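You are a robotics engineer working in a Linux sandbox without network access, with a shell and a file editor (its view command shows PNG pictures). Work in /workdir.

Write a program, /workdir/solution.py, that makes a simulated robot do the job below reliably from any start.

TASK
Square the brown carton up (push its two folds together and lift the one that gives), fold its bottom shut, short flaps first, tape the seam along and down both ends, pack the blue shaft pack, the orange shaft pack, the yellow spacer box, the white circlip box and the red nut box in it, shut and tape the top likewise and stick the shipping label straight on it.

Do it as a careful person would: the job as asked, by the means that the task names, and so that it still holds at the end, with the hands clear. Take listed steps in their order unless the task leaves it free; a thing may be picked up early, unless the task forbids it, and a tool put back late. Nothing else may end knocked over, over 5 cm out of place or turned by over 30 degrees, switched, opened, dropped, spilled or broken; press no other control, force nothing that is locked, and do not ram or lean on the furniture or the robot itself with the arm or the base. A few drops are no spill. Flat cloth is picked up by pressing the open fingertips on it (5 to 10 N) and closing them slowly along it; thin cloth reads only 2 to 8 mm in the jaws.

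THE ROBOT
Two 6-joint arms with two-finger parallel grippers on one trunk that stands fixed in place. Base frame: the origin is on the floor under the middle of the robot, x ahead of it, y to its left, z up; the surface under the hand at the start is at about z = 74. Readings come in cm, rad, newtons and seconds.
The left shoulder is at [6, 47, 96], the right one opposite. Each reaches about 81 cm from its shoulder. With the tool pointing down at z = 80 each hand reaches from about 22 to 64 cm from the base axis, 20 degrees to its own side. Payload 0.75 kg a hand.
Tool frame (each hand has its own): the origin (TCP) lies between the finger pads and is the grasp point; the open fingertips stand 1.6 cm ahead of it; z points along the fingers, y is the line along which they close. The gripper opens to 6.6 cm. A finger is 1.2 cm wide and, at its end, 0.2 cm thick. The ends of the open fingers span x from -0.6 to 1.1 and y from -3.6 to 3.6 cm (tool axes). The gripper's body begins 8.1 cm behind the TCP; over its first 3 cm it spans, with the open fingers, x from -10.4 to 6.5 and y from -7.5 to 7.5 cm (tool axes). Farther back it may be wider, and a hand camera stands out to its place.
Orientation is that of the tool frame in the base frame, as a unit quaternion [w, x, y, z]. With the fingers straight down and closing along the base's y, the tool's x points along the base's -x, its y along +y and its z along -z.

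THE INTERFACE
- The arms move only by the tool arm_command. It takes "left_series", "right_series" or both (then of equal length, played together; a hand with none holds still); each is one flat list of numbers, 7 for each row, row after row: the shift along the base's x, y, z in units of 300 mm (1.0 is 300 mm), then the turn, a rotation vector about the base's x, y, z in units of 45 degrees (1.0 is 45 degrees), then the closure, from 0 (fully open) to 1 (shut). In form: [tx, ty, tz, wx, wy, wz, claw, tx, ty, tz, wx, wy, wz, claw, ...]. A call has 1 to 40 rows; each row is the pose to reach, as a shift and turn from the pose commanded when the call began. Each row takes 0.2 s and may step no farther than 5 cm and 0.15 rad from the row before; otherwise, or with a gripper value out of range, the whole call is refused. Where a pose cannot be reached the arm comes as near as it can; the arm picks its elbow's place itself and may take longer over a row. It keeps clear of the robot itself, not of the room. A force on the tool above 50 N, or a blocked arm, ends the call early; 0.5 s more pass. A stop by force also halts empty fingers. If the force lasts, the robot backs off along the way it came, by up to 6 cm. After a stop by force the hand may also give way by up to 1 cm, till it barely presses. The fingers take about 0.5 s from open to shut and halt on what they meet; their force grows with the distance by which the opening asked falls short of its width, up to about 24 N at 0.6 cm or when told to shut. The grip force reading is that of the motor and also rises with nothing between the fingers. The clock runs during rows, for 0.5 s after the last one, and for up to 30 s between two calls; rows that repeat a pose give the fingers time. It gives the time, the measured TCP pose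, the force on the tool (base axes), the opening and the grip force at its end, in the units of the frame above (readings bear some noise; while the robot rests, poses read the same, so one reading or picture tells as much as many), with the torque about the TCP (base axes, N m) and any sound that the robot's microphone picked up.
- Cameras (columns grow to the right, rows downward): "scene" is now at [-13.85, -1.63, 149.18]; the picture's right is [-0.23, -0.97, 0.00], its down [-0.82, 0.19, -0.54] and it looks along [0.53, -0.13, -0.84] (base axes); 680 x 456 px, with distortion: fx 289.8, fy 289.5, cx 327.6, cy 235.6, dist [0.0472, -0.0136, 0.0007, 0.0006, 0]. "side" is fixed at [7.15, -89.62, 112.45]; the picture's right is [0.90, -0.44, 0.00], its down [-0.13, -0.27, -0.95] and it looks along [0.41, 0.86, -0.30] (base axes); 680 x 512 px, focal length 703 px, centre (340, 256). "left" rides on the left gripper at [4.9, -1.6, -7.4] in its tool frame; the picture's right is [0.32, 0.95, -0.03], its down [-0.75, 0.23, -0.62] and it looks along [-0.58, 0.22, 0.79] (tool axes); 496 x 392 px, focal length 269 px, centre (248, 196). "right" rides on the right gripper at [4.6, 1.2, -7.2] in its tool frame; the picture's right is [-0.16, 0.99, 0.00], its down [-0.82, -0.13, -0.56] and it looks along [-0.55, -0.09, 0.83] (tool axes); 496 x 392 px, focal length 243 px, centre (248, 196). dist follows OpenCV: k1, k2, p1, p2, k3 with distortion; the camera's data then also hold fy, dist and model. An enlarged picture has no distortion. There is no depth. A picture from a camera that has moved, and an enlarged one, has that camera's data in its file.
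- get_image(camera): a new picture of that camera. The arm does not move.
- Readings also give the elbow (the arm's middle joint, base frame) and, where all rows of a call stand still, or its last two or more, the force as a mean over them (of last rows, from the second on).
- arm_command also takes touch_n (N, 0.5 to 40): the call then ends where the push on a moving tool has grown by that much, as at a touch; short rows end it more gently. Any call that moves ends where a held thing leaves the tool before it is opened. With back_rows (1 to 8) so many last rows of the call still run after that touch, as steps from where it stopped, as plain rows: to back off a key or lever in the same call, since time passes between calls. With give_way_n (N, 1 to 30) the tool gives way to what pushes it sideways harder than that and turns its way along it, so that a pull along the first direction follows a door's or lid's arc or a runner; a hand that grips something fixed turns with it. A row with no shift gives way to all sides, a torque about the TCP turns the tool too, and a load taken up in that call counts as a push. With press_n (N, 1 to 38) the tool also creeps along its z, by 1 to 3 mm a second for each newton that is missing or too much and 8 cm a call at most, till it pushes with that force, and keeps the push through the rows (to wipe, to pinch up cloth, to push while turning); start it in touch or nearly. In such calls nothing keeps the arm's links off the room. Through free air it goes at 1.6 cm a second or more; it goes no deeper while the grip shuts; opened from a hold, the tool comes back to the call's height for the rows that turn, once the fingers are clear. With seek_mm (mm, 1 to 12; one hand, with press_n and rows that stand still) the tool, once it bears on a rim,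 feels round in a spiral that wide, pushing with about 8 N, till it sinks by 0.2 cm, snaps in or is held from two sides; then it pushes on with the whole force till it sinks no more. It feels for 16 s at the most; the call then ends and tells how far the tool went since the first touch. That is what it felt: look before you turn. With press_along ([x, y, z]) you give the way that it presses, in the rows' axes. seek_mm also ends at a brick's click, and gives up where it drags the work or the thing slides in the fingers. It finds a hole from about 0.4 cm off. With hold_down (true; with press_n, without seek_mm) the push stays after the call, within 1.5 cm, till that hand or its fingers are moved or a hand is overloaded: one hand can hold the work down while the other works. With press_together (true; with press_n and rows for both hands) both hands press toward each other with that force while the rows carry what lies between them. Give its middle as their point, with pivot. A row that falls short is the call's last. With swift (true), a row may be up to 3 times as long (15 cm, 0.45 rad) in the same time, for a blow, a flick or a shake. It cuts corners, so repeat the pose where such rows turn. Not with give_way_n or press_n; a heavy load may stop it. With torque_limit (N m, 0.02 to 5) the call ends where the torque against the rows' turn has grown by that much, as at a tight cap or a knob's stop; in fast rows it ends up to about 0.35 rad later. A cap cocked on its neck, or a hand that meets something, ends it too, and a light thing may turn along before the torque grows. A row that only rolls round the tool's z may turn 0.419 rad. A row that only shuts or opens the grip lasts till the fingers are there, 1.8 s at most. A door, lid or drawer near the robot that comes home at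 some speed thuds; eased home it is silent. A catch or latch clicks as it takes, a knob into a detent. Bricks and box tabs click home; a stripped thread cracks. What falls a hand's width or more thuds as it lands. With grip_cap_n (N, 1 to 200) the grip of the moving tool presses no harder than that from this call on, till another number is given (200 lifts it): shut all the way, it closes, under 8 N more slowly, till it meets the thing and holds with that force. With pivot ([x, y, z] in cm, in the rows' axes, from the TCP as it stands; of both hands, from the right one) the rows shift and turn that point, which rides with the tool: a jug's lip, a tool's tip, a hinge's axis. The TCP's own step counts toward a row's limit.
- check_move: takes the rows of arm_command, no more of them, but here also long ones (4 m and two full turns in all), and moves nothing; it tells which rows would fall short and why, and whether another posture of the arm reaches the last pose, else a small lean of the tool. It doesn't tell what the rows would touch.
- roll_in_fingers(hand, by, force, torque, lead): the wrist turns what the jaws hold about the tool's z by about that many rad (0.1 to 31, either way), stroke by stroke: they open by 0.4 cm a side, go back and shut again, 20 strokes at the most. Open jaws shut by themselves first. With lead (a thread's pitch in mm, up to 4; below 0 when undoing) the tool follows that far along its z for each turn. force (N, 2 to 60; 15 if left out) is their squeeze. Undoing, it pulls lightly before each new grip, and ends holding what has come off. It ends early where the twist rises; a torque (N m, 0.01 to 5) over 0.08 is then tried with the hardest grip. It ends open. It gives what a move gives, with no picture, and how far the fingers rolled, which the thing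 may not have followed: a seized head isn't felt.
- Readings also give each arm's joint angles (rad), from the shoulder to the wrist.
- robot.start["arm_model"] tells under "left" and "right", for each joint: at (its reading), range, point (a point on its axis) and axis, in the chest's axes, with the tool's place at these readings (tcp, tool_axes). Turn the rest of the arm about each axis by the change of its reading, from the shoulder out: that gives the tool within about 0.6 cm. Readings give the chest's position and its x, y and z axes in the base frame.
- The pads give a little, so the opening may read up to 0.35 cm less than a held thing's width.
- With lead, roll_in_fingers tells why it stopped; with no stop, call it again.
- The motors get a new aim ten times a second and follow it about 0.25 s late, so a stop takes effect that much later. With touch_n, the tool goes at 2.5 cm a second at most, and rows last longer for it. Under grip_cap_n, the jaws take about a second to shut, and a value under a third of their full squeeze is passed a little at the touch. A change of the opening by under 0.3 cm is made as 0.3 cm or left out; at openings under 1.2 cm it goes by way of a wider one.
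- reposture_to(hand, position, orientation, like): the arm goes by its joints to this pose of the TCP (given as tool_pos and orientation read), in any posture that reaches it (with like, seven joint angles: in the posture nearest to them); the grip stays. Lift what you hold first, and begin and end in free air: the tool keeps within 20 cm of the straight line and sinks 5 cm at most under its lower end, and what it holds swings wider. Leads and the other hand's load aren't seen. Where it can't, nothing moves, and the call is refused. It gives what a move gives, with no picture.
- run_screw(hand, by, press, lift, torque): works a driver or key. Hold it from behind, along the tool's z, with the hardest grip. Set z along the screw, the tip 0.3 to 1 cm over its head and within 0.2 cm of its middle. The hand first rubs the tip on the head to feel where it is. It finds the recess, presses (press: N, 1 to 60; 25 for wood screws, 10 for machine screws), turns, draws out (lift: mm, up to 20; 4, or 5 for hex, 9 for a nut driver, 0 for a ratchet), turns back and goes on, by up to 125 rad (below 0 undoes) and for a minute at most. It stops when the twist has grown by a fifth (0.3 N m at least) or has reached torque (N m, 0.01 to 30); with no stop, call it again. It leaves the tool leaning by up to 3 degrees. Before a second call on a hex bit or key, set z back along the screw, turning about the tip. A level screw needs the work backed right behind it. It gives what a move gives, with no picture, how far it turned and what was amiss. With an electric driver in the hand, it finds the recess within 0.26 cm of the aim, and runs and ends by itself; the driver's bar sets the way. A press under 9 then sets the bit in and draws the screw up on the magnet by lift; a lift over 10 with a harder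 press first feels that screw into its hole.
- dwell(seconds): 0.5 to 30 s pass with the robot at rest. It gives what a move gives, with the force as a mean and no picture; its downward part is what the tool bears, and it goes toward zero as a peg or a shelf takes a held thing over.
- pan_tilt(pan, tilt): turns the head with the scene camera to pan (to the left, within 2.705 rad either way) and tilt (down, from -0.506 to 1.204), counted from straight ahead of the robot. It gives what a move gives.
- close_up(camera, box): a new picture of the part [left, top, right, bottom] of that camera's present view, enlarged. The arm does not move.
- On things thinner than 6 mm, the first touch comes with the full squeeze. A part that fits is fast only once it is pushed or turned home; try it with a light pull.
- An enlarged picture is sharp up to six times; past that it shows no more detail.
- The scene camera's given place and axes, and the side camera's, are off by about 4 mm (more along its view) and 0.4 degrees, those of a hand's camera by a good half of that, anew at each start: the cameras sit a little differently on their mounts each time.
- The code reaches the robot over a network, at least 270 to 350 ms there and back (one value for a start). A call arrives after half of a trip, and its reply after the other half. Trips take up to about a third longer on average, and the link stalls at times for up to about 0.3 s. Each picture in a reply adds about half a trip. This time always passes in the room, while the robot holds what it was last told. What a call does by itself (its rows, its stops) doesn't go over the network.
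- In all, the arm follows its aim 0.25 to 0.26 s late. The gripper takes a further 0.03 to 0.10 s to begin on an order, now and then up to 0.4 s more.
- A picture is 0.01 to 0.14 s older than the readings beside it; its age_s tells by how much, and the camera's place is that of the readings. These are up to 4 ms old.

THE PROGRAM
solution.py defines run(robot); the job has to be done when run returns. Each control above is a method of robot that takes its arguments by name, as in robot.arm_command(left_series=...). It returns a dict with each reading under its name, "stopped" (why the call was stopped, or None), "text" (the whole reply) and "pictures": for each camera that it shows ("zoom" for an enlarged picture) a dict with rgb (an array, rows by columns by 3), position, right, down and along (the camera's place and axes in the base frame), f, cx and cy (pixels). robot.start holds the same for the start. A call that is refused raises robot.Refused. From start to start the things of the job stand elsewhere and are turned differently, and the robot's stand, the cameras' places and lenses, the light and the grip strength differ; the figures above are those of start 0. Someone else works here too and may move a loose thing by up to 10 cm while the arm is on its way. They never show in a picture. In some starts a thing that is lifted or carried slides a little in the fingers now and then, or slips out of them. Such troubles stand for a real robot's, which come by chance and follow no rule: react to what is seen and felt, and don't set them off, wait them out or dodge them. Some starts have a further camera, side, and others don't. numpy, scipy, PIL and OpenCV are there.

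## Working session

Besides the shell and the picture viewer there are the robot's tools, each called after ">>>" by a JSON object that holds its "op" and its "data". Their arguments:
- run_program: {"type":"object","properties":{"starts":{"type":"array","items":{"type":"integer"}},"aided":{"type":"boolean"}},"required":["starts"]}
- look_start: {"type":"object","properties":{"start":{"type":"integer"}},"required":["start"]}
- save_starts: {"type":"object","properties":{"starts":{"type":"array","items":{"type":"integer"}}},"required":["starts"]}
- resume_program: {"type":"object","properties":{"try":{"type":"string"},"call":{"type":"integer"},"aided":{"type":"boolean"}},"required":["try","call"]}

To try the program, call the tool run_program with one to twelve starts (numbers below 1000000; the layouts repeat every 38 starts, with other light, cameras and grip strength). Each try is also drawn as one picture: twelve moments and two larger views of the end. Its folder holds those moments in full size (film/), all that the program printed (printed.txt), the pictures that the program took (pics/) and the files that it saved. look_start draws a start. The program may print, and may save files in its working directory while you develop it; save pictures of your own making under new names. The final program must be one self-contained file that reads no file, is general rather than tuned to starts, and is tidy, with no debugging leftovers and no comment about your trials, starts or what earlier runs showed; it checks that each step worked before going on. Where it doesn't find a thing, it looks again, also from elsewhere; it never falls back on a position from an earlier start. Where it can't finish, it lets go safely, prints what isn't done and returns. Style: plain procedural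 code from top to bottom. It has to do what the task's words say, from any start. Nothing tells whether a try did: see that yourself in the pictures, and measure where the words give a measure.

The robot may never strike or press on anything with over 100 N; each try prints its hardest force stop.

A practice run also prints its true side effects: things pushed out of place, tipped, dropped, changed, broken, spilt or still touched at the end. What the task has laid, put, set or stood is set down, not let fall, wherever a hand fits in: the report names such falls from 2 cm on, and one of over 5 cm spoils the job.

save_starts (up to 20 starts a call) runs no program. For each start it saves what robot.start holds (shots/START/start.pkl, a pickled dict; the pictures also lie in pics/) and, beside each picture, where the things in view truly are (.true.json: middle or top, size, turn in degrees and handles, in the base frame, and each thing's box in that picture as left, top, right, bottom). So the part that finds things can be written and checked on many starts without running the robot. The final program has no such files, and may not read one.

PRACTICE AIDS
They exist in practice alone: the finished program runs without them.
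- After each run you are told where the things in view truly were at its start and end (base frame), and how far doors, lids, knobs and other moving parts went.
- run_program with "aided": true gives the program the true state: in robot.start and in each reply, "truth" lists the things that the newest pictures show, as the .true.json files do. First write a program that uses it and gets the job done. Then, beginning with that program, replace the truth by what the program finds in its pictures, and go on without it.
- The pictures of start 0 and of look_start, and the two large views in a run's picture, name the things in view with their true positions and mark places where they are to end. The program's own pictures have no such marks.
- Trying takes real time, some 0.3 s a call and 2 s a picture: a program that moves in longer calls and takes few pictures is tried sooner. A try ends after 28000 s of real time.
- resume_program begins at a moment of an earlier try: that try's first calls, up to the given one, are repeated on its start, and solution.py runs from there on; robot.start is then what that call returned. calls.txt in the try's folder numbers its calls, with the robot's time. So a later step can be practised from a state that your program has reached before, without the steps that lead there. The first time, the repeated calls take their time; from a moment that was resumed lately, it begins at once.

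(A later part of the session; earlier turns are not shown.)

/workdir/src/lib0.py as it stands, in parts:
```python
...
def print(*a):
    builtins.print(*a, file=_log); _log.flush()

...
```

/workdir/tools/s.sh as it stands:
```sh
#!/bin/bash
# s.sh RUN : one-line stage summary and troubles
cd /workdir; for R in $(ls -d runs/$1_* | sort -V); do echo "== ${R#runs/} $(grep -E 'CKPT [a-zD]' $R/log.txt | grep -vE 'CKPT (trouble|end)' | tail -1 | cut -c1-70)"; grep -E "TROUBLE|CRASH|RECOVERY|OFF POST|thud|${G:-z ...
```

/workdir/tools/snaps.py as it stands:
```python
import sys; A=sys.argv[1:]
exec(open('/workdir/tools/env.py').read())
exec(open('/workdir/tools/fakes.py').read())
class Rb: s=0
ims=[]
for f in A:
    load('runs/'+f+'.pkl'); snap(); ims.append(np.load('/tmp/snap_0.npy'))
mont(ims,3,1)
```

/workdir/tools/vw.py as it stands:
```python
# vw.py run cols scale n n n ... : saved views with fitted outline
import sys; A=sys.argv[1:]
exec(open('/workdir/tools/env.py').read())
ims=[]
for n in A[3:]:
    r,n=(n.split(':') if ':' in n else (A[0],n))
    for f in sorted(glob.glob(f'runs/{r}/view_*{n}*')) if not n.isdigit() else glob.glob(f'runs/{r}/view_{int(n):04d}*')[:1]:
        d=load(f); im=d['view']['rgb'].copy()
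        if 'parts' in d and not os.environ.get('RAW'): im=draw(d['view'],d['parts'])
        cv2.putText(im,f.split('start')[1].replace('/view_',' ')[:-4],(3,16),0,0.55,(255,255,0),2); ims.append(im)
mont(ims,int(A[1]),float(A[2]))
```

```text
truly, parts that move: brown carton front bottom flap turns from 90 (shut) to 0 (open) degrees: 0 at the start, 0 to 90.3 on the way, 90 at the end; brown carton left bottom flap turns from 90 (shut) to 0 (open) degrees: 0 at the start, -15.2 to 103.9 on the way, 89.7 at the end; brown carton left wall turns from 90 (shut) to 0 (open) degrees: 2 at the start, 2 to 99.5 on the way, 91.9 at the end; brown carton back bottom flap turns from 90 (shut) to 0 (open) degrees: 0 at the start, 0 to 90.3 on the way, 90 at the end; brown carton back wall turns from 90 (shut) to 0 (open) degrees: 178 at the start, 45 to 178 on the way, 88.1 at the end; brown carton front top flap turns from 90 (shut) to 0 (open) degrees: 0 at the start, -9.6 to 90.3 on the way, 90.2 at the end; brown carton left top flap turns from 90 (shut) to 0 (open) degrees: 0 at the start, -14.8 to 101.2 on the way, 89.9 at the end; brown carton right bottom flap turns from 90 (shut) to 0 (open) degrees: -0 at the start, -15.8 to 111.4 on the way, 89.7 at the end

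start 66: the program ran to its end; ended at 1694 s after 752 calls; force stops 0; side effects: none; picture: runs/111_start66/film.png
truly, at the start (base frame, cm): brown carton middle [41.9, 2.9, 74.5], turned -89.0 degrees; blue shaft pack middle [59.0, 10.3, 75.5], turned 95.0 degrees; brown carton inside top [37.5, 2.8, 82.6], turned -89.0 degrees; orange shaft pack middle [62.3, -17.7, 75.5], turned -96.0 degrees; yellow spacer box middle [39.1, 34.8, 75.9], turned 21.0 degrees; white circlip box middle [30.5, 29.1, 75.9], turned 78.0 degrees; red nut box middle [47.6, 24.7, 75.9], turned -15.0 degrees; shipping label middle [50.9, 36.1, 81.6], turned -89.0 degrees; label feeder middle [53.5, 36.1, 77.8], turned -89.0 degrees; brown carton front bottom flap middle [32.8, 2.7, 74.5], turned to 0.0 degrees (shut 90.0, open 0.0); brown carton back bottom flap middle [33.2, -13.3, 75.4], turned to 0.0 degrees (shut 90.0, open 0.0); brown carton left bottom flap middle [33.1, 8.2, 75.1], turned to 0.0 degrees (shut 90.0, open 0.0); brown carton back wall middle [42.3, -13.1, 75.4], turned to 178.0 degrees (shut 90.0, open 0.0); brown carton left wall middle [41.8, 8.4, 75.1], turned to 2.0 degrees (shut 90.0, open 0.0); brown carton right bottom flap middle [33.7, -18.8, 74.7], turned to -0.0 degrees (shut 90.0, open 0.0); brown carton right wall middle [42.4, -18.6, 74.7], turned to 2.0 degrees (shut 90.0, open 0.0)
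truly, at the end (base frame, cm): brown carton middle [44.1, -12.1, 79.5], turned -52.0 degrees; blue shaft pack middle [35.2, -18.7, 76.4], turned 127.0 degrees; brown carton inside top [37.7, -17.2, 75.1], turned -52.0 degrees; orange shaft pack middle [39.6, -15.7, 76.4], turned -49.0 degrees; yellow spacer box middle [43.0, -23.6, 79.6], turned -52.0 degrees; white circlip box middle [32.4, -10.4, 79.6], turned -52.0 degrees; red nut box middle [37.7, -17.1, 79.6], turned 129.0 degrees; shipping label middle [40.6, -14.9, 84.8], turned -141.0 degrees; red tape gun middle [46.0, -43.9, 77.0], turned -27.0 degrees
truly, parts that move: brown carton front bottom flap turns from 90 (shut) to 0 (open) degrees: 0 at the start, 0 to 90.3 on the way, 90 at the end; brown carton back bottom flap turns from 90 (shut) to 0 (open) degrees: 0 at the start, -0.2 to 90.3 on the way, 90 at the end; brown carton left bottom flap turns from 90 (shut) to 0 (open) degrees: 0 at the start, -14.5 to 103.8 on the way, 89.7 at the end; brown carton back wall turns from 90 (shut) to 0 (open) degrees: 178 at the start, 45 to 178 on the way, 88.3 at the end; brown carton left wall turns from 90 (shut) to 0 (open) degrees: 2 at the start, 2 to 98.5 on the way, 91.7 at the end; brown carton right bottom flap turns from 90 (shut) to 0 (open) degrees: -0 at the start, -9.6 to 106.8 on the way, 89.7 at the end; brown carton right wall turns from 90 (shut) to 0 (open) degrees: 2 at the start, 2 to 135 on the way, 91.7 at the end; brown carton front top flap turns from 90 (shut) to 0 (open) degrees: 0 at the start, -9.8 to 90.3 on the way, 90.2 at the end
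Trouble in packing the red nut box: stopped in row 4 (left hand): the held thing left the tool; the commanded pose is now the measured one.

start 70: the program ran to its end; ended at 1821 s after 793 calls; force stops 2, the hardest at 50 N; side effects: none; picture: runs/111_start70/film.png
truly, at the start (base frame, cm): brown carton middle [42.4, 6.1, 73.9], turned -84.0 degrees; blue shaft pack middle [64.1, -13.4, 75.0], turned 85.0 degrees; brown carton inside top [38.0, 5.6, 82.1], turned -84.0 degrees; orange shaft pack middle [63.8, 13.6, 75.0], turned -76.0 degrees; yellow spacer box middle [33.2, 35.6, 75.5], turned 41.0 degrees; white circlip box middle [30.7, 24.4, 75.5], turned -158.0 degrees; red nut box middle [33.7, 45.1, 75.5], turned 36.0 degrees; shipping label middle [48.4, 40.0, 81.1], turned -84.0 degrees; brown carton back bottom flap middle [35.1, -10.8, 74.9], turned to 0.0 degrees (shut 90.0, open 0.0); brown carton front bottom flap middle [33.4, 5.1, 73.9], turned to 0.0 degrees (shut 90.0, open 0.0); brown carton back wall middle [44.2, -9.8, 74.9], turned to 178.0 degrees (shut 90.0, open 0.0); brown carton left bottom flap middle [33.1, 10.6, 74.6], turned to 0.0 degrees (shut 90.0, open 0.0); brown carton right bottom flap middle [36.1, -16.2, 74.2], turned to -0.0 degrees (shut 90.0, open 0.0); brown carton left wall middle [41.8, 11.6, 74.6], turned to 2.0 degrees (shut 90.0, open 0.0); brown carton right wall middle [44.8, -15.3, 74.2], turned to 2.0 degrees (shut 90.0, open 0.0); label feeder middle [51.0, 40.2, 77.3], turned -84.0 degrees
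truly, at the end (base frame, cm): brown carton middle [43.7, -12.3, 79.0], turned -52.0 degrees; blue shaft pack middle [39.9, -15.3, 75.9], turned 125.0 degrees; brown carton inside top [37.2, -17.3, 74.5], turned -52.0 degrees; orange shaft pack middle [35.2, -18.6, 75.9], turned -52.0 degrees; yellow spacer box middle [42.4, -24.2, 79.2], turned -52.0 degrees; white circlip box middle [32.2, -10.4, 79.2], turned 127.0 degrees; red nut box middle [37.1, -17.5, 79.2], turned 128.0 degrees; shipping label middle [40.2, -15.0, 84.2], turned -142.0 degrees
truly, parts that move: brown carton back bottom flap turns from 90 (shut) to 0 (open) degrees: 0 at the start, -19.8 to 90.3 on the way, 90 at the end; brown carton front bottom flap turns from 90 (shut) to 0 (open) degrees: 0 at the start, -31.2 to 90.3 on the way, 90 at the end; brown carton back wall turns from 90 (shut) to 0 (open) degrees: 178 at the start, 45 to 178 on the way, 89.1 at the end; brown carton left bottom flap turns from 90 (shut) to 0 (open) degrees: 0 at the start, -13.3 to 107.3 on the way, 89.7 at the end; brown carton right bottom flap turns from 90 (shut) to 0 (open) degrees: -0 at the start, -13.2 to 110.8 on the way, 89.7 at the end; brown carton left wall turns from 90 (shut) to 0 (open) degrees: 2 at the start, 2 to 100.2 on the way, 90.9 at the end; brown carton right wall turns from 90 (shut) to 0 (open) degrees: 2 at the start, 2 to 135 on the way, 90.9 at the end; brown carton back top flap turns from 90 (shut) to 0 (open) degrees: 0 at the start, -9.4 to 90.3 on the way, 90.1 at the end
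Trouble in shutting and taping its bottom: stopped in row 5 (right hand): the force on the tool passed its limit at 50 N (the readings are from after the stop); the commanded pose is now the measured one.
Trouble in shutting and taping its bottom: stopped in row 9 (left hand): the arm was blocked (hand on something outside); the commanded pose is now the measured one.
Trouble in shutting and taping its bottom: stopped in row 3 (right hand): the force on the tool passed its limit at 50 N (the readings are from after the stop); the commanded pose is now the measured one.
```

```bash
cd /workdir && G='RETRY|SHIFT|SWING' W=250 tools/s.sh 111 | sed 's/; the commanded pose is now the measured one//; s/(the readings are from after the stop)//'; grep -hE "^[0-9]+ push " runs/111_*/log.txt | awk '{printf "%s ", $5}'
```

```text
== 111_start24 750 CKPT DONE t 1715.80 cpu 84.14
== 111_start26 488 CKPT packing the orange shaft pack t 1136.70 cpu 73.02
159 SHIFT [-2.9  -0.78  0.  ]
509 SHIFT [7.79 4.5  0.  ]
559 TROUBLE the orange shaft pack is out of reach (pack:2507 rake_nearer:2360)
657 TROUBLE the orange shaft pack was moved (pack:2505 draw_nearer:2313 come_around:1725 check_unmoved:1715)
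680 TROUBLE the orange shaft pack was moved (pack:2505 draw_nearer:2313 come_around:1725 check_unmoved:1715)
703 TROUBLE the orange shaft pack was moved (pack:2505 draw_nearer:2313 come_around:1725 check_unmoved:1715)
726 TROUBLE the orange shaft pack was moved (pack:2505 draw_nearer:2313 come_around:1725 check_unmoved:1715)
== 111_start46 487 CKPT packing the white circlip box t 1120.10 cpu 63.18
496 TROUBLE the white circlip box was moved (pack:2513 take:1779 grasp:1772 come_around:1725 check_unmoved:1715)
512 TROUBLE the white circlip box was moved (pack:2513 take:1779 grasp:1772 come_around:1725 check_unmoved:1715)
560 TROUBLE the white circlip box is not in the jaws (pack:2505 draw_nearer:2319)
592 TROUBLE the white circlip box was moved (pack:2505 draw_nearer:2313 come_around:1725 check_unmoved:1715)
622 TROUBLE the white circlip box was moved (pack:2505 draw_nearer:2313 come_around:1725 check_unmoved:1715)
== 111_start48 699 CKPT DONE t 1580.10 cpu 78.80
== 111_start49 720 CKPT DONE t 1651.50 cpu 91.55
485 OFF POSTURE left [ 0.55  0.16  2.46 -1.87  0.05  1.97] [ 0.55  0.16  2.46 -1.55  0.06  1.66]
== 111_start51 713 CKPT DONE t 1637.50 cpu 87.95
== 111_start52 659 CKPT shutting and taping its top t 1416.80 cpu 82.27
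384 TROUBLE the blue shaft pack is too heavy at this reach (pack:2513 take:1785)
475 TROUBLE stopped in row 5 (right hand): the arm was blocked (pack:2518 travel:586 travel_to_posture:578 follow:373 go_on_after:402)
503 TROUBLE stopped in row 3 (right hand): the arm was blocked (pack:2518 travel:586 travel_to_posture:578 follow:373 go_on_after:402)
531 TROUBLE the orange shaft pack is too heavy at this reach (pack:2513 take:1785)
672 TROUBLE stopped in row 6 (left hand): the arm was blocked (hand on something outside) (seal:2050 fold_shut:1692 draw_long_flaps_over:1644 along:1470 move:505 follow:373 go_on_after:402)
705 TROUBLE stopped in row 6 (left hand): the arm was blocked (hand on something outside) (seal:2050 fold_shut:1692 draw_long_flaps_over:1644 along:1470 move:505 follow:373 go_on_after:402)
736 TROUBLE stopped in row 6 (left hand): the arm was blocked (hand on something outside) (seal:2050 fold_shut:1692 draw_long_flaps_over:1644 along:1470 move:505 follow:373 go_on_after:402)
736 CRASH Trouble stopped in row 6 (left hand): the arm was blocked (hand on something outside) (job:2807 run:2703 dev_trouble:2796 run:2699 seal:2050 fold_shut:1692 draw_long_flaps_over:1644 along:1470 mov
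== 111_start53 719 CKPT DONE t 1672.20 cpu 100.10
== 111_start57 706 CKPT DONE t 1644.00 cpu 78.92
== 111_start64 826 CKPT DONE t 1864.50 cpu 97.49
158 SHIFT [-3.  0.  0.]
480 SHIFT [7.79 4.5  0.  ]
== 111_start66 752 CKPT DONE t 1691.60 cpu 96.48
128 OFF POSTURE left [ 0.82  0.25  2.21  0.21 -0.   -0.29] [ 0.82  0.25  2.21  0.65 -0.01 -0.73]
397 SHIFT [-0.52 -1.93  0.  ]
547 TROUBLE stopped in row 4 (left hand): the held thing left the tool (pack:2513 take:1786 move:505 follow:373 go_on_after:402)
== 111_start70 793 CKPT DONE t 1819.00 cpu 105.57
234 TROUBLE stopped in row 5 (right hand): the force on the tool passed its limit at 50 N  (seal:2050 fold_shut:1692 draw_long_flaps_over:1643 exert:529 move:505 follow
273 TROUBLE stopped in row 9 (left hand): the arm was blocked (hand on something outside) (seal:2050 fold_shut:1692 draw_long_flaps_over:1644 along:1470 move:505 follow:373 go_on_after:402)
302 TROUBLE stopped in row 3 (right hand): the force on the tool passed its limit at 50 N  (seal:2050 fold_shut:1692 draw_long_flaps_over:1643 exert:529 move:505 follow
-0.48 -0.62 -0.65 -0.62 -0.33 -0.36 -0.54 -0.35 -0.48 -0.50 -0.53 -0.46 -0.53 -0.39 -0.05 -0.61 -0.27 
```

```bash
cd /workdir && awk '$1>=487 && $1<=562' runs/111_start46/log.txt | grep -v " carton " | cut -c1-200; ls runs/111_start46 | grep -E "view_0(49[0-9]|51[0-2])" | tr '\n' ' '; python3 tools/vw.py 111_start46 3 0.8 489 495 496
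```

```text
487 CKPT packing the white circlip box t 1120.10 cpu 63.18
489 spotted white circlip box scene 1.00 1.00 [45.48 22.16 75.85] -87.40 err [ 0.17  0.22 -0.3 ] 0.60
489 plan white circlip box (left (0 16 0) (0.30 0 -1.70) 16)
491 spotted white circlip box left 1.00 1.00 [45.31 21.6  75.85] -87.40 err [ 0.   -0.34 -0.3 ] 0.60
493 not confirmed white circlip box left [7.6  1.6  0.02 2.03] 0.93 0.90
493 NEAR white circlip box
495 not confirmed white circlip box left [7.03 1.42 0.03 2.01] 1.00 0.90
496 not confirmed white circlip box scene [ 6.16  1.59 -0.    0.16] 1.00 0.48
496 TROUBLE the white circlip box was moved (pack:2513 take:1779 grasp:1772 come_around:1725 check_unmoved:1715)
496 CKPT trouble t 1132.30 cpu 65.55
509 spotted white circlip box scene 0.85 0.60 [54.49 35.16 75.86] -26.00 err [ 7.59 19.52 -0.29] -29.00
509 plan white circlip box (left (0 16 0) (0.30 0 -1.70) 16)
511 not confirmed white circlip box left [ 6.53 -0.92  0.   11.3 ] 0.48 0.48
512 not confirmed white circlip box scene [-6.92 -0.15 -0.   16.33] 0.29 0.29
512 TROUBLE the white circlip box was moved (pack:2513 take:1779 grasp:1772 come_around:1725 check_unmoved:1715)
512 CKPT trouble t 1159.70 cpu 67.65
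525 not spotted white circlip box scene
525 not confirmed white circlip box scene [ 8.45 -1.62 -0.   19.77] 0.34 0.34
527 not spotted white circlip box left
534 not spotted white circlip box scene
535 not spotted white circlip box scene
536 spotted white circlip box scene 0.93 0.93 [ 72.95 -28.44  75.78] -13.00 err [ 26.04 -44.08  -0.37] -16.00
536 search 7 1
537 not spotted white circlip box scene
537 not confirmed white circlip box scene [ 0.19 -0.03  0.    4.52] 0.35 0.35
539 not spotted white circlip box right
546 not spotted white circlip box scene
547 not spotted white circlip box scene
548 spotted white circlip box scene 0.97 0.97 [ 73.01 -28.47  75.75] -12.50 err [ 26.1  -44.11  -0.4 ] -15.50
549 spotted red nut box scene 1.00 1.00 [32.19 26.22 75.89] -90.00 err [-0.02  0.18 -0.26] 0.00
549 search 7 1
549 draw white circlip box right -2.00 pppp (0 36 18)
551 not confirmed white circlip box right [ 2.   -0.14 -0.01  4.2 ] 0.67 0.67
552 spotted white circlip box scene 0.93 0.59 [ 73.04 -28.46  75.75] -11.90 err [ 26.13 -44.1   -0.4 ] -14.90
554 not confirmed white circlip box right [ 5.1  -0.07 -0.01 -0.06] 0.87 0.83
554 NEAR white circlip box
556 not confirmed white circlip box right [ 1.88 -0.13 -0.01  6.72] 0.68 0.68
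557 spotted white circlip box scene 0.93 0.59 [ 73.04 -28.46  75.75] -11.50 err [ 26.13 -44.1   -0.4 ] -14.50
560 end grip r p [ 71.75 -28.12  75.67] dp [ 0.23 -0.15  0.05] dR [ 0.1 -0.1 -0.3] F [-4.5 -1.3  2.2] w 0.0
560 TROUBLE the white circlip box is not in the jaws (pack:2505 draw_nearer:2319)
560 CKPT trouble t 1300.00 cpu 276.10
view_0491_conf_whitebox.pkl view_0493_conf_whitebox.pkl view_0495_conf_whitebox.pkl view_0496_conf_whitebox.pkl view_0497_trouble.pkl view_0511_conf_whitebox.pkl view_0512_conf_whitebox.pkl 
```

View /workdir/v/a.png

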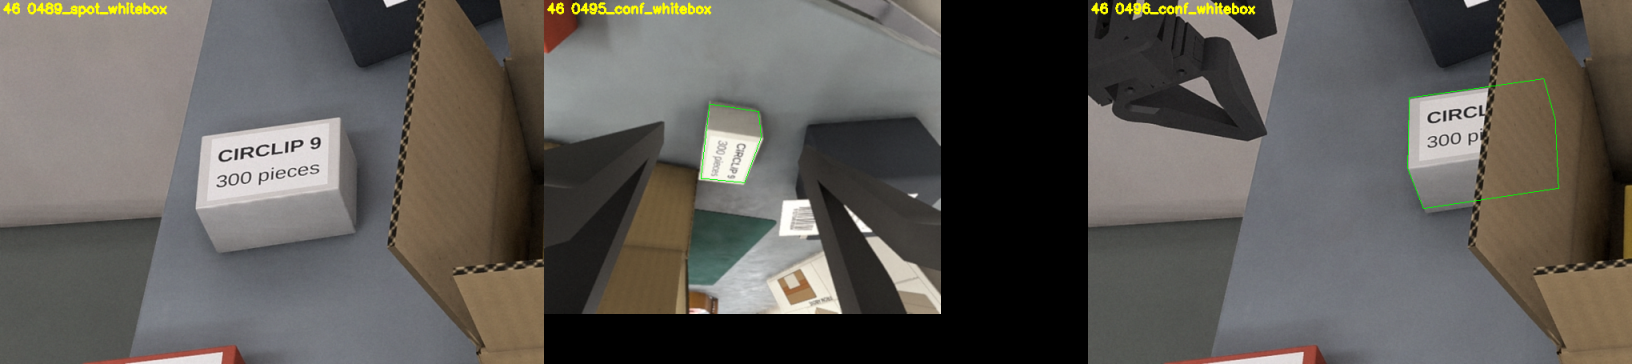

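```bash
cd /workdir && cat prog/b_look.py prog/c_outline.py; grep -n -A22 "^def note_table" prog/e_calibrate.py; grep -n -A40 "^def survey" prog/e_calibrate.py; python3 tools/vw.py 111_start46 4 0.6 509 536 551 527
```

```text
# ------------------------------------------------------------------ cameras

def as_view(picture, camera):
    """A picture with its camera's place and axes (columns: right, down, along) as reported."""
    return {"rgb": np.ascontiguousarray(picture["rgb"], np.uint8), "camera": camera,
            "place": np.array(picture["position"], float),
            "axes": np.array([picture["right"], picture["down"], picture["along"]], float).T,
            "focal": np.array([picture["f"], picture.get("fy", picture["f"])], float),
            "centre": np.array([picture["cx"], picture["cy"]], float) - 0.5,
            "dist": picture.get("dist", [0] * 5), "joints": {hand: joints_now(hand) for hand in HANDS},
            "openings": {hand: float(reading(hand, "width")) for hand in HANDS}}


def camera_pose(view, correction=None):
    """Where a view's camera is, and its axes, by the calibration."""
    hand = view["camera"]
    if hand in HANDS:
        tip, axes = arm_points(hand, view["joints"][hand])[:2]
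        read_tip, read_axes = arm_points(hand, view["joints"][hand], AS_BUILT)[:2]
        return tip + axes @ read_axes.T @ (view["place"] - read_tip), axes @ read_axes.T @ view["axes"]
    correction = world["camera"] if correction is None else correction
    return view["place"] + correction[:3], matrix_of(correction[3:]) @ view["axes"]


def project(view, points, pose=None):
    """Pixels (column, row) of points, and their depths."""
    place, axes = pose or camera_pose(view)
    local = (points - place) @ axes
    depth = np.maximum(local[..., 2], 0.5)
    x, y = local[..., 0] / depth, local[..., 1] / depth
    k1, k2, p1, p2, k3 = view["dist"]
    r2 = np.minimum(x * x + y * y, 2.5)
    radial = 1 + r2 * (k1 + r2 * (k2 + r2 * k3))
    bent = np.stack([x * radial + 2 * p1 * x * y + p2 * (r2 + 2 * x * x), y * radial + p1 * (r2 + 2 * y * y) + 2 * p2 * x * y], -1)
    return bent * view["focal"] + view["centre"], depth


def look(camera):
    view = as_view(ask("get_image", camera=camera)["pictures"][camera], camera)
    if camera == "scene":
        world["overview"] = dict(view, rgb=None, shape=view["rgb"].shape)
    return view


def look_closely(points, border):
    """An enlarged scene picture that takes in the points and a border round them."""
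    overview = world["overview"]
    size = np.array(overview["shape"][1::-1], float)
    pixels, depths = project(overview, np.reshape(points, (-1, 3)))
    span = np.ptp(pixels, axis=0) + 2 * border * overview["focal"] / depths.min()
    span = size * np.clip((span / size).max(), 1 / 6, 1)
    corner = np.clip((pixels.min(0) + pixels.max(0) - span) / 2, 0, size - span)
    box = [int(round(value)) for value in (*corner, *(corner + span))]
    return as_view(ask("close_up", camera="scene", box=box)["pictures"]["zoom"], "scene")
# ------------------------------------------------------------------ outlines in pictures

# Hue range and the ranges of saturation to try, both of log(red / green) and log(green / blue).
COLOURS = {"brown": (25, 80, [(0.17, 1.2), (0.2, 0.68)]), "blue": (190, 260, [(0.25, 2), (0.38, 2)]),
           "orange": (22, 60, [(0.45, 2), (0.62, 2)]), "yellow": (62, 100, [(0.4, 2), (0.62, 2)]),
           "red": (-25, 27, [(0.3, 2), (0.45, 2)]), "green": (130, 202, [(0.16, 2), (0.24, 2)])}


def colour_logs(view, blur=0.8):
    """Logarithms of the colours, with the camera's colour cast taken out."""
    logs = np.log(cv2.GaussianBlur(view["rgb"].astype(np.float32), (0, 0), blur) + 8)
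    if view["camera"] not in world["casts"]:
        pale = logs[(np.ptp(logs, axis=2) < 0.3) & (logs.max(2) < 5.5)]
        pale = pale[pale.mean(1) > np.percentile(pale.mean(1), 95) - 0.8]
        world["casts"][view["camera"]] = np.median(pale - pale.mean(1, keepdims=True), 0)
    return logs - world["casts"][view["camera"]]


def colour_masks(view, colour):
    """Several masks, from generous to strict, of what has this colour."""
    logs = colour_logs(view)
    warm, yellow = logs[..., 0] - logs[..., 1], logs[..., 1] - logs[..., 2]
    hue, saturation, light = (np.degrees(np.arctan2(yellow, warm)) + 60) % 360 - 60, np.hypot(warm, yellow), logs.mean(2)
    if colour == "white":
        brightest = np.percentile(light, 99.7)
        masks = [(saturation < 0.25) & (light > brightest - less) for less in (0.62, 0.5, 0.4, 0.31, 0.23, 0.16, 0.1)]
    else:
        low, high, ranges = COLOURS[colour]
        masks = [(hue > low) & (hue < high) & (saturation > least) & (saturation < most) for least, most in ranges]
    if colour == "orange" and masks[1].any():   # in bright light it is as pale as the carton, but redder
        masks.append(masks[0] & (logs[..., 0] > np.percentile(logs[masks[1], 0], 70) - 0.12))
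    return [cv2.medianBlur(mask.astype(np.uint8), 3) for mask in masks]


def pixels_per_cm(view, point):
    return view["focal"][0] / project(view, np.asarray(point))[1]


def point_at(view, pixel, height):
    """Where the line of sight through a pixel of an undistorted picture comes to this height."""
    place, axes = camera_pose(view)
    ray = axes @ np.append((pixel - view["centre"]) / view["focal"], 1)
    return place + ray * (height - place[2]) / min(ray[2], -1e-3)


def silhouette(view, parts):
    """Mask of a shape that is given as a list of convex parts, each by its corners."""
    mask = np.zeros(view["rgb"].shape[:2], np.uint8)
    for part in parts:
        cv2.fillConvexPoly(mask, cv2.convexHull(np.int32(16 * project(view, part)[0].clip(-9999, 9999))), 1, shift=4)
    return mask


def hidden_part(view, screens=()):
    """Mask of the picture's rim and of what the robot and the given convex parts may cover."""
    platform = [np.array([[x, y, 83.5] for x in (8, 18) for y in (-62, 62)])] * (view["camera"] == "scene")
    hidden = cv2.dilate(silhouette(view, [*screens, *platform]), np.ones((9, 9), np.uint8))
    cv2.rectangle(hidden, (0, 0), hidden.shape[::-1], 1, 6)
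    for hand in HANDS:
        middles, radii = arm_balls(hand, view["joints"][hand][None], view["openings"][hand], loaded=False)
        upper_arm = np.linspace(shoulder(hand), arm_points(hand, view["joints"][hand])[3], 6)
        pixels, depths = project(view, np.vstack([middles[0], upper_arm]))
        for pixel, depth, radius in zip(pixels, depths, 1.15 * np.r_[radii, [5] * 6] + 0.4):
            if depth > 1.3 * radius:
                cv2.circle(hidden, np.int32(pixel).tolist(), int(radius * view["focal"][0] / depth), 1, -1)
    return hidden > 0


def outline_gaps(view, pose, parts, pixels):
    """How many pixels outside a shape's outline each of the pixels lies."""
    gaps = []
    for part in parts:
        corners = project(view, part, pose)[0]
        corners = corners[cv2.convexHull(corners.astype(np.float32), returnPoints=False)[:, 0]]
        normals = unit((np.roll(corners, -1, 0) - corners) @ [[0, -1], [1, 0]] + 1e-12)
        gaps.append((pixels @ normals.T - (corners * normals).sum(1)).max(1))
    return np.min(gaps, 0)


def edge_pixels(mask, hidden):
    """The visible pixels on a mask's outer edges, and their outward directions."""
    contours = cv2.findContours(mask, cv2.RETR_EXTERNAL, cv2.CHAIN_APPROX_NONE)[0]
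    contours = [contour for contour in contours if len(contour) > 20]
    filled = cv2.GaussianBlur(cv2.drawContours(np.zeros(mask.shape, np.float32), contours, -1, 1, -1), (0, 0), 1.5)
    pixels = np.vstack([np.zeros((0, 2), int)] + [contour[:, 0] for contour in contours])
    columns, rows = pixels[~hidden[pixels[:, 1], pixels[:, 0]]].T
    outward = unit(1e-9 - np.stack(np.gradient(filled)[::-1], -1)[rows, columns])
    return np.column_stack([columns, rows]) + outward / 2, outward


def fit_outline(view, edges, hidden, shape, guesses, spread, tolerance=0.17):
    """Fits shape(numbers) to edges, from the best of the guesses on, which hold to about spread.

    Gives the numbers, the share of the shape's visible outline that the edges confirm, and that share of its whole outline.
    """
    pose, middle = camera_pose(view), np.vstack(shape(guesses[0])).mean(0)
    scale = pixels_per_cm(view, middle)
    pixels, outward = (part[::max(1, int(0.2 * scale))] for part in edges)

    def matching(numbers, reach):
        gaps, beyond = outline_gaps(view, pose, shape(numbers), np.vstack([pixels, pixels + outward])).reshape(2, -1)
        return pixels[(np.abs(gaps) < reach * scale + 1) & (beyond - gaps > 0.8)]

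    def misfit(steps, near, reach):
        gaps = outline_gaps(view, pose, shape(guess + steps * spread), near) / (0.3 * reach * scale)
        return np.r_[np.sign(gaps) * np.sqrt(np.log1p(gaps ** 2)), steps]

    guess = np.array(max(guesses, key=lambda numbers: len(matching(numbers, 1.5))), float)
    steps = np.zeros(len(guess))
    for reach in (3.0, 1.0, 0.4):
        steps = least_squares(misfit, steps, args=(matching(guess + steps * spread, reach), reach), max_nfev=12, ftol=1e-3).x
    numbers = guess + steps * spread
    own = silhouette(view, shape(numbers))
    whole, visible = (edge_pixels(own, part)[0] for part in (np.zeros_like(hidden), hidden))
    confirmed = (cKDTree(edges[0]).query(visible)[0] < tolerance * scale + 1).sum()
    return numbers, confirmed / (len(visible) + 1), confirmed / (len(whole) + 1)


def best_fit(view, colour, hidden, shape, guesses, spread, tolerance=0.17):
    """The best fit of a shape to any of a colour's masks."""
    return max((fit_outline(view, edge_pixels(mask, hidden), hidden, shape, guesses, np.array(spread), tolerance)
                for mask in colour_masks(view, colour)), key=lambda fit: fit[1] * fit[2])
165:def note_table(mat_middle, axes):
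166-    """The table's top goes on for 30 cm to the left of the mat, and for 3 cm in front of it."""
167-    world["mat"] = (mat_middle, axes, np.array([24.0, 15.0, 99.0]))
168-    world["table top"] = (mat_middle + 17 * axes[:, 1], axes, np.array([54.0, 35.0, 99.0]))
169-    front = mat_middle - 18 * axes[:, 1]
170-    edge = front[0] - (front[1] + 4) * axes[0, 0] / axes[1, 0]
171-    ahead = max(np.clip(edge - 23, -2, 0), edge - 30)
172-    world["packing place"] = np.array([35 + ahead, min(0.6 * ahead, max(mat_middle[1] + 19, -4)), -90])
173-    packs = np.vstack([outline_of(things[name]) for name in PACKS])
174-    steady = min(edge + 11.5, 42.0)   # nearer than this, the left hand's push would tip the carton over the mat's edge
175-    places = [np.array([x, np.interp(x, [39, 43], [-17, -15]), -52.5]) for x in np.maximum(np.linspace(37.5, 35, 6), steady)]
176-    world["taping place"] = max(places, key=lambda place: min(gap_to(packs, [(*standing_frame(*place), CARTON_HALF + 20 * Z)]).min(), 1.8))
177-
178-
179-def survey():
180-    """Finds all things roughly, calibrates clear of them, and then finds them exactly."""
181-    solids["back of the table"] = [([102, 0, 90], np.eye(3), [25, 100, 25])]
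182-    names = (CARTON, LABEL, GUN, *PACKS, *sorted(BOXES, key=lambda name: "white" in name))
183-    views = look_around()
184-    for name in names:
185-        if not searched_out(name, views):
186-            find(name)
187-    calibrate()
179:def survey():
180-    """Finds all things roughly, calibrates clear of them, and then finds them exactly."""
181-    solids["back of the table"] = [([102, 0, 90], np.eye(3), [25, 100, 25])]
182-    names = (CARTON, LABEL, GUN, *PACKS, *sorted(BOXES, key=lambda name: "white" in name))
183-    views = look_around()
184-    for name in names:
185-        if not searched_out(name, views):
186-            find(name)
187-    calibrate()
188-    feel_table()
189-    for name in names:
190-        find(name)
191-    find_table()
```

View /workdir/v/a.png

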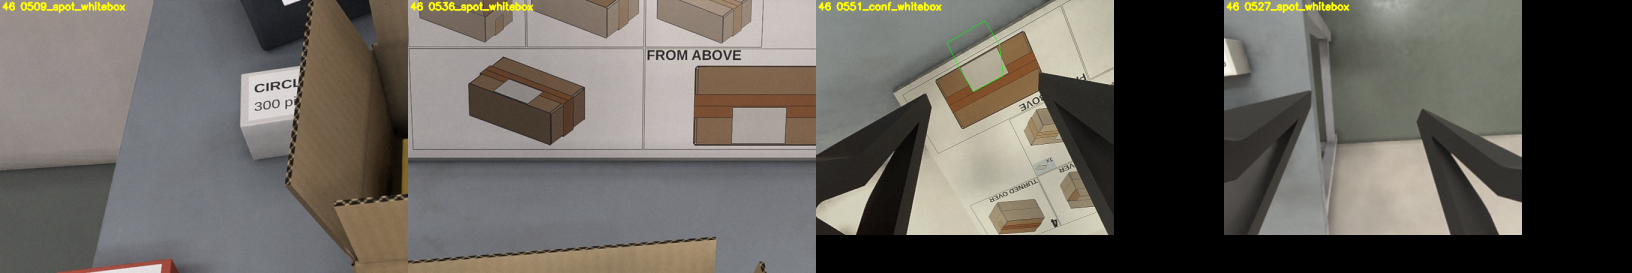

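```bash
cd /workdir && grep -h "spotted white circlip" runs/10[5-9]*/log.txt runs/11*/log.txt | grep -v "not spotted" | awk '{print $6, $7}' | sort | uniq -c | awk '$3<0.97' | tr '\n' ';'; echo; awk '$1>=488 && $1<=682' runs/111_start26/log.txt | grep -vE " carton |grip|trial|lifted|strength|spotted (red|yellow|white)" | cut -c1-170; python3 tools/snaps.py 111_start26/state_488 111_start26/state_559 111_start26/state_657;  cp v/a.png v/b.png; python3 tools/vw.py 111_start26 3 0.7 654 656 657
```

```text
      1 left 0.75;      1 left 0.81;      1 left 0.82;      1 left 0.84;      1 left 0.85;      2 left 0.86;      1 left 0.87;      2 left 0.88;      2 left 0.89;      3 left 0.90;      2 left 0.91;      2 left 0.92;      4 left 0.93;      1 left 0.94;      2 left 0.95;      3 left 0.96;      1 right 0.79;      1 right 0.80;      1 scene 0.76;      3 scene 0.82;      1 scene 0.84;      1 scene 0.85;      4 scene 0.86;      2 scene 0.87;      3 scene 0.93;      1 scene 0.94;
488 CKPT packing the orange shaft pack t 1136.70 cpu 73.02
490 spotted orange shaft pack scene 1.00 0.65 [66.31 17.37 75.53] -0.20 err [-0.18  0.05 -0.17] -0.20
490 search 41 2
493 aside red nut box left (0 0 0) [33.36 30.1  76.08] [31.   34.   76.08] 120.00
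509 aside white circlip box left (0 0 26) [30.14 20.04 76.03] [42.   30.   76.03] 120.00
509 SHIFT [7.79 4.5  0.  ]
517 shifted l p [38.21 24.13 76.06] dp [ 0.26 -0.19  0.35] dR [-0.4 -0.3  0.1] F [-6.3  3.   7.9] w 6.0
540 search 12 failed
540 search 12 failed
540 search 69 failed
543 aside red nut box left (0 0 0) [31.18 34.15 76.07] [48.   38.   76.07] 120.00
559 search 12 failed
559 search 12 failed
559 search 76 failed
559 rake orange shaft pack None
559 TROUBLE the orange shaft pack is out of reach (pack:2507 rake_nearer:2360)
559 CKPT trouble t 1308.90 cpu 87.28
571 spotted orange shaft pack scene 1.00 0.65 [66.29 17.37 75.53] -0.20 err [-0.2   0.05 -0.17] -0.20
571 search 41 2
574 search 12 failed
574 search 12 failed
574 search 232 4
574 draw orange shaft pack left -10.82 pLL (0 12 0)
576 spotted orange shaft pack left 0.96 0.80 [66.12 16.95 75.53] -0.40 err [-0.37 -0.37 -0.17] -0.40
578 not confirmed orange shaft pack left [0. 0. 0. 0.] 0.00 0.00
578 NEAR orange shaft pack
580 spotted orange shaft pack left 0.96 0.90 [66.04 16.97 75.53] -0.30 err [-0.45 -0.35 -0.17] -0.30
585 drawn l p [53.43 10.86 76.18] dp [0.04 0.04 0.16] dR [-0.1 -0.1  0. ] F [-15.2  14.4   1. ] w 2.92
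588 expected [63.58 13.69 75.53] 15.73
589 not confirmed orange shaft pack left [0. 0. 0. 0.] 0.00 0.00
591 not spotted orange shaft pack scene
591 spotted orange shaft pack scene 1.00 0.49 [63.75 13.65 75.53] 16.10 err [-0.14 -0.07 -0.27] 0.10
591 search 164 failed
591 search 78 2
594 search 164 failed
594 search 78 2
594 draw orange shaft pack left -7.38 pRR (0 12 -9)
596 spotted orange shaft pack left 0.96 0.82 [63.78 13.35 75.53] 16.00 err [-0.11 -0.37 -0.27] 0.00
598 not confirmed orange shaft pack left [0. 0. 0. 0.] 0.00 0.00
598 NEAR orange shaft pack
600 spotted orange shaft pack left 0.96 0.82 [63.76 13.35 75.53] 16.10 err [-0.13 -0.37 -0.27] 0.10
605 drawn l p [53.17 15.75 76.08] dp [-0.05 -0.08  0.04] dR [-0.2 -0.   0. ] F [13.2 -9.1 -6.1] w 2.98
608 expected [60.4  15.98 75.53] 0.07
609 spotted orange shaft pack left 0.93 0.82 [60.33 15.51 75.53] -0.70 err [-0.06 -0.32 -0.17] 0.30
609 search 11 1
612 search 99 2
612 draw orange shaft pack left -7.38 ppR (0 24 -34)
614 spotted orange shaft pack left 0.97 0.84 [60.17 15.4  75.53] -0.60 err [-0.22 -0.42 -0.17] 0.40
616 spotted orange shaft pack left 1.00 0.85 [60.09 15.44 75.53] -0.60 err [-0.3  -0.38 -0.17] 0.40
617 ! (stopped in row 6 (left hand): the held thing left the tool; the commanded pose is now the measured one)
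618 ! (stopped in row 1 (left hand): the held thing left the tool; the commanded pose is now the measured one)
622 drawn l p [47.2  18.08 76.77] dp [-0.04 -0.04  0.09] dR [-0.2 -0.3 -0.1] F [ 5.3 -4.4 -5.5] w 3.08
625 expected [54.39 17.23 75.53] -8.61
626 spotted orange shaft pack left 0.99 0.63 [54.19 15.87 75.53] -8.40 err [-0.7  -0.45 -0.17] 0.60
626 search 10 1
629 search 10 1
629 draw orange shaft pack left -10.82 pppppppRR (180 12 31)
630 ! (left hand out of reach, approached as far as the arm can: row 19 (row 19: the arm can't take that pose from this posture; short by 1.4 cm and 0.14 rad))
633 spotted orange shaft pack left 0.71 0.53 [54.39 16.96 75.53] -7.10 err [-0.5   0.63 -0.17] 1.90
635 spotted orange shaft pack left 0.84 0.62 [54.44 17.2  75.53] -6.20 err [-0.45  0.88 -0.17] 2.80
638 ! (stopped in row 5 (left hand): the held thing left the tool; the commanded pose is now the measured one)
640 drawn l p [24.24 26.85 76.2 ] dp [-0.06 -0.04 -0.5 ] dR [ 0.1  0.  -0.3] F [-6.9  2.3  3.5] w 0.0
643 expected [34.44 22.86 75.53] -23.11
644 not confirmed orange shaft pack left [0. 0. 0. 0.] 0.00 0.00
648 not spotted orange shaft pack scene
648 not confirmed orange shaft pack scene [0. 0. 0. 0.] 0.00 0.00
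650 spotted orange shaft pack left 0.86 0.80 [52.92 15.36 75.53] -4.40 err [-0.77 -0.06 -0.17] -0.40
650 search 11 1
653 search 11 1
653 draw orange shaft pack left -10.82 pppppppRRR (180 12 34)
656 not confirmed orange shaft pack left [-0.   -1.09  0.    1.38] 0.69 0.30
657 not confirmed orange shaft pack scene [ 0.57  0.19  0.   -0.23] 0.93 0.22
657 TROUBLE the orange shaft pack was moved (pack:2505 draw_nearer:2313 come_around:1725 check_unmoved:1715)
657 CKPT trouble t 1497.20 cpu 95.83
671 not spotted orange shaft pack scene
671 not confirmed orange shaft pack scene [ 0.57  0.19  0.   -0.18] 0.99 0.27
673 spotted orange shaft pack left 1.00 0.90 [52.7  15.3  75.53] -4.40 err [-0.99 -0.12 -0.17] -0.40
673 search 11 1
676 search 11 1
676 draw orange shaft pack left -10.82 pppppppRRR (180 24 34)
679 not confirmed orange shaft pack left [ 0.02  0.92 -0.01  2.18] 0.65 0.33
680 not confirmed orange shaft pack scene [ 0.78  0.26  0.   -0.18] 0.99 0.27
680 TROUBLE the orange shaft pack was moved (pack:2505 draw_nearer:2313 come_around:1725 check_unmoved:1715)
680 CKPT trouble t 1543.50 cpu 97.69
```

View /workdir/v/a.png

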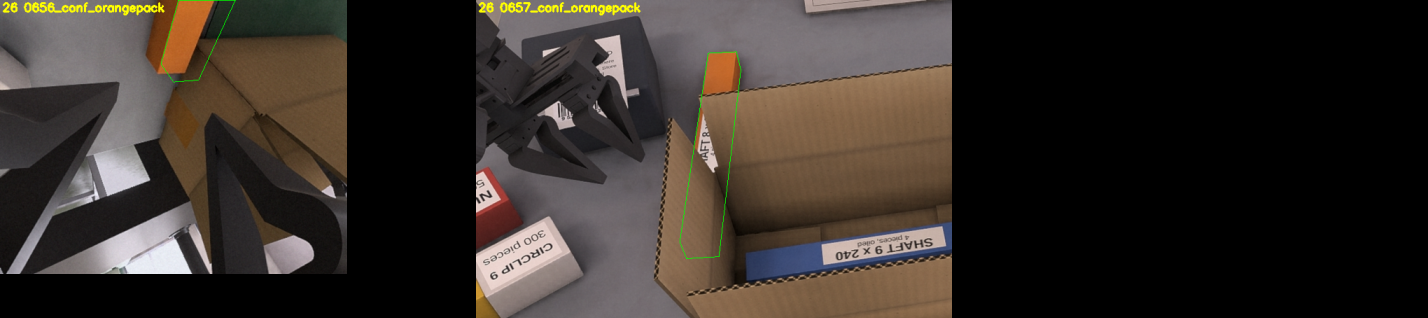

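View /workdir/v/b.png

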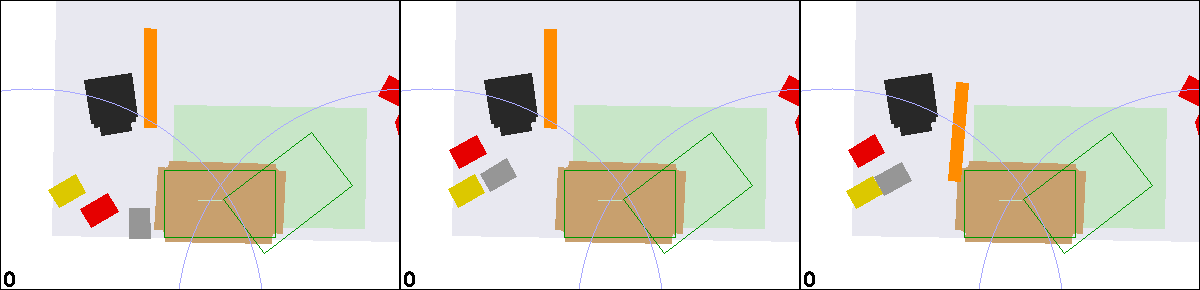

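```bash
cd /workdir && python3 - <<'E'
import glob,re,collections
st=collections.Counter()
for f in sorted(glob.glob('/workdir/runs/*/log.txt')):
    if int(f.split('/')[-2][:3])<105: continue
    L=open(f).read().split('\n'); out=[]
    for i,l in enumerate(L):
        m=re.match(r'\d+ draw (\w+) \w+ pack (\w+) (\S+) (\w+) \((-?\d+) (-?\d+) (-?\d+)\)',l)
        if m:
            seg=[]
            for x in L[i+1:i+25]:
                if re.match(r'\d+ (aside|plan|CKPT|draw |expected)',x): break
                seg.append(x)
            tr=[x[12:60] for x in seg if 'TROUBLE' in x]
            ws=[float(x.split()[-1]) for x in seg if re.match(r'\d+ drawn ',x)]
            ok=bool(ws and ws[0]>2)
            st[abs(int(m.group(7))),ok]+=1
            out.append(f"{m.group(1)[0]}{m.group(2)[0]}:{m.group(4)}({m.group(5)},{m.group(6)},{m.group(7)})"+('' if ok else 'FAIL'+str(tr)))
    if any(re.search(r'(25|31|34)\)|FAIL',o) for o in out): print(f.split('/')[-2],*out)
print(sorted(st.items()))
E
```

```text
105_start14 bl:pLpppp(0,0,9) or:LLLLLL(180,24,-25)
105_start26 br:RRRpppRpp(0,12,25) ol:L(0,12,9) ol:ppR(0,12,-9) ol:RpppppppppR(180,0,18)
105_start9 bl:LpLppppppLp(180,12,-31) bl:p(0,12,0) or:RpRpRRp(180,12,-18)
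109_start17 br:LLLLL(180,36,-18) ol:RRRppppLpppLpLpLpLpL(180,12,-34)
109_start18 bl:LLL(180,0,-31) bl:LLpp(180,-12,-9) bl:LXXXXXRX(0,36,9) or:RRpppRRp(180,12,-18)
109_start22 br:LLLLLLL(180,36,-31) ol:pLppppp(0,12,18)
109_start27 br:pppppRpppppppRppRpRppRpppp(0,-12,25) or:LL(180,12,0)
109_start30 br:RpRRppR(0,12,18) ol:LLLpLppp(180,0,-25)
109_start4 br:LLLLL(180,12,-18) or:RpRppppRp(180,12,-25)
109_start44 br:LL(180,24,0) ol:ppp(180,0,18)FAIL['the orange shaft pack is not in the jaws (pack:2'] ol:pppppRRRRpRRppp(0,24,-31)
110_start17 br:LLLLL(180,24,-18) ol:RRp(0,48,25) or:ppppppppp(180,36,0)
110_start25 br:RRRppRpppR(0,12,34) ol:ppLppppp(0,12,9)
110_start26 br:RRRpppRpp(0,12,25) ol:pLL(0,12,0) ol:pRRp(0,-12,-18) ol:RppppppppR(0,-12,-18)
110_start27 br:pppppRppppppRpppRppRpRpppp(0,-12,25) or:LL(180,12,0)
110_start34 br:LLLLLL(180,36,-18) or:ppRpppppppRpR(180,36,-31)FAIL[] or:RppppppppR(180,24,-18)
110_start44 br:LL(180,24,0) ol:ppp(180,0,18)FAIL['the orange shaft pack is not in the jaws (pack:2'] ol:pppppppppRp(0,24,-31) ol:ppR(180,12,18)
111_start26 br:RRRpppRpp(0,12,25) ol:pLL(0,12,0) ol:pRR(0,12,-9) ol:ppR(0,24,-34) ol:pppppppRR(180,12,31)FAIL[] ol:pppppppRRR(180,12,34)FAIL['the orange shaft pack was moved (pack:2505 draw_'] ol:pppppppRRR(180,24,34)FAIL['the orange shaft pack was moved (pack:2505 draw_'] ol:pppppppRRR(180,24,34)FAIL['the orange shaft pack was moved (pack:2505 draw_'] ol:pppppppRRR(180,24,34)FAIL['the orange shaft pack was moved (pack:2505 draw_']
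111_start51 bl:Rppp(0,48,25) br:ppppppppp(180,36,9) or:RpppR(180,12,0)
111_start52 bl:pLpppp(0,0,9) bl:ppp(0,12,0) or:LLLLLL(180,24,-25) or:pLp(180,36,-9)
111_start53 bl:XLLLppp(180,-12,-18) bl:ppp(180,-12,-31) or:RRRpRpRpR(0,12,31)
111_start64 br:RRRpppRp(0,12,25) ol:pLL(0,12,0) ol:pRR(0,12,-9) ol:pRp(0,24,-34) ol:pp(0,12,-18)
[((0, True), 30), ((9, True), 20), ((18, False), 2), ((18, True), 17), ((25, True), 12), ((31, False), 2), ((31, True), 7), ((34, False), 4), ((34, True), 4)]
```

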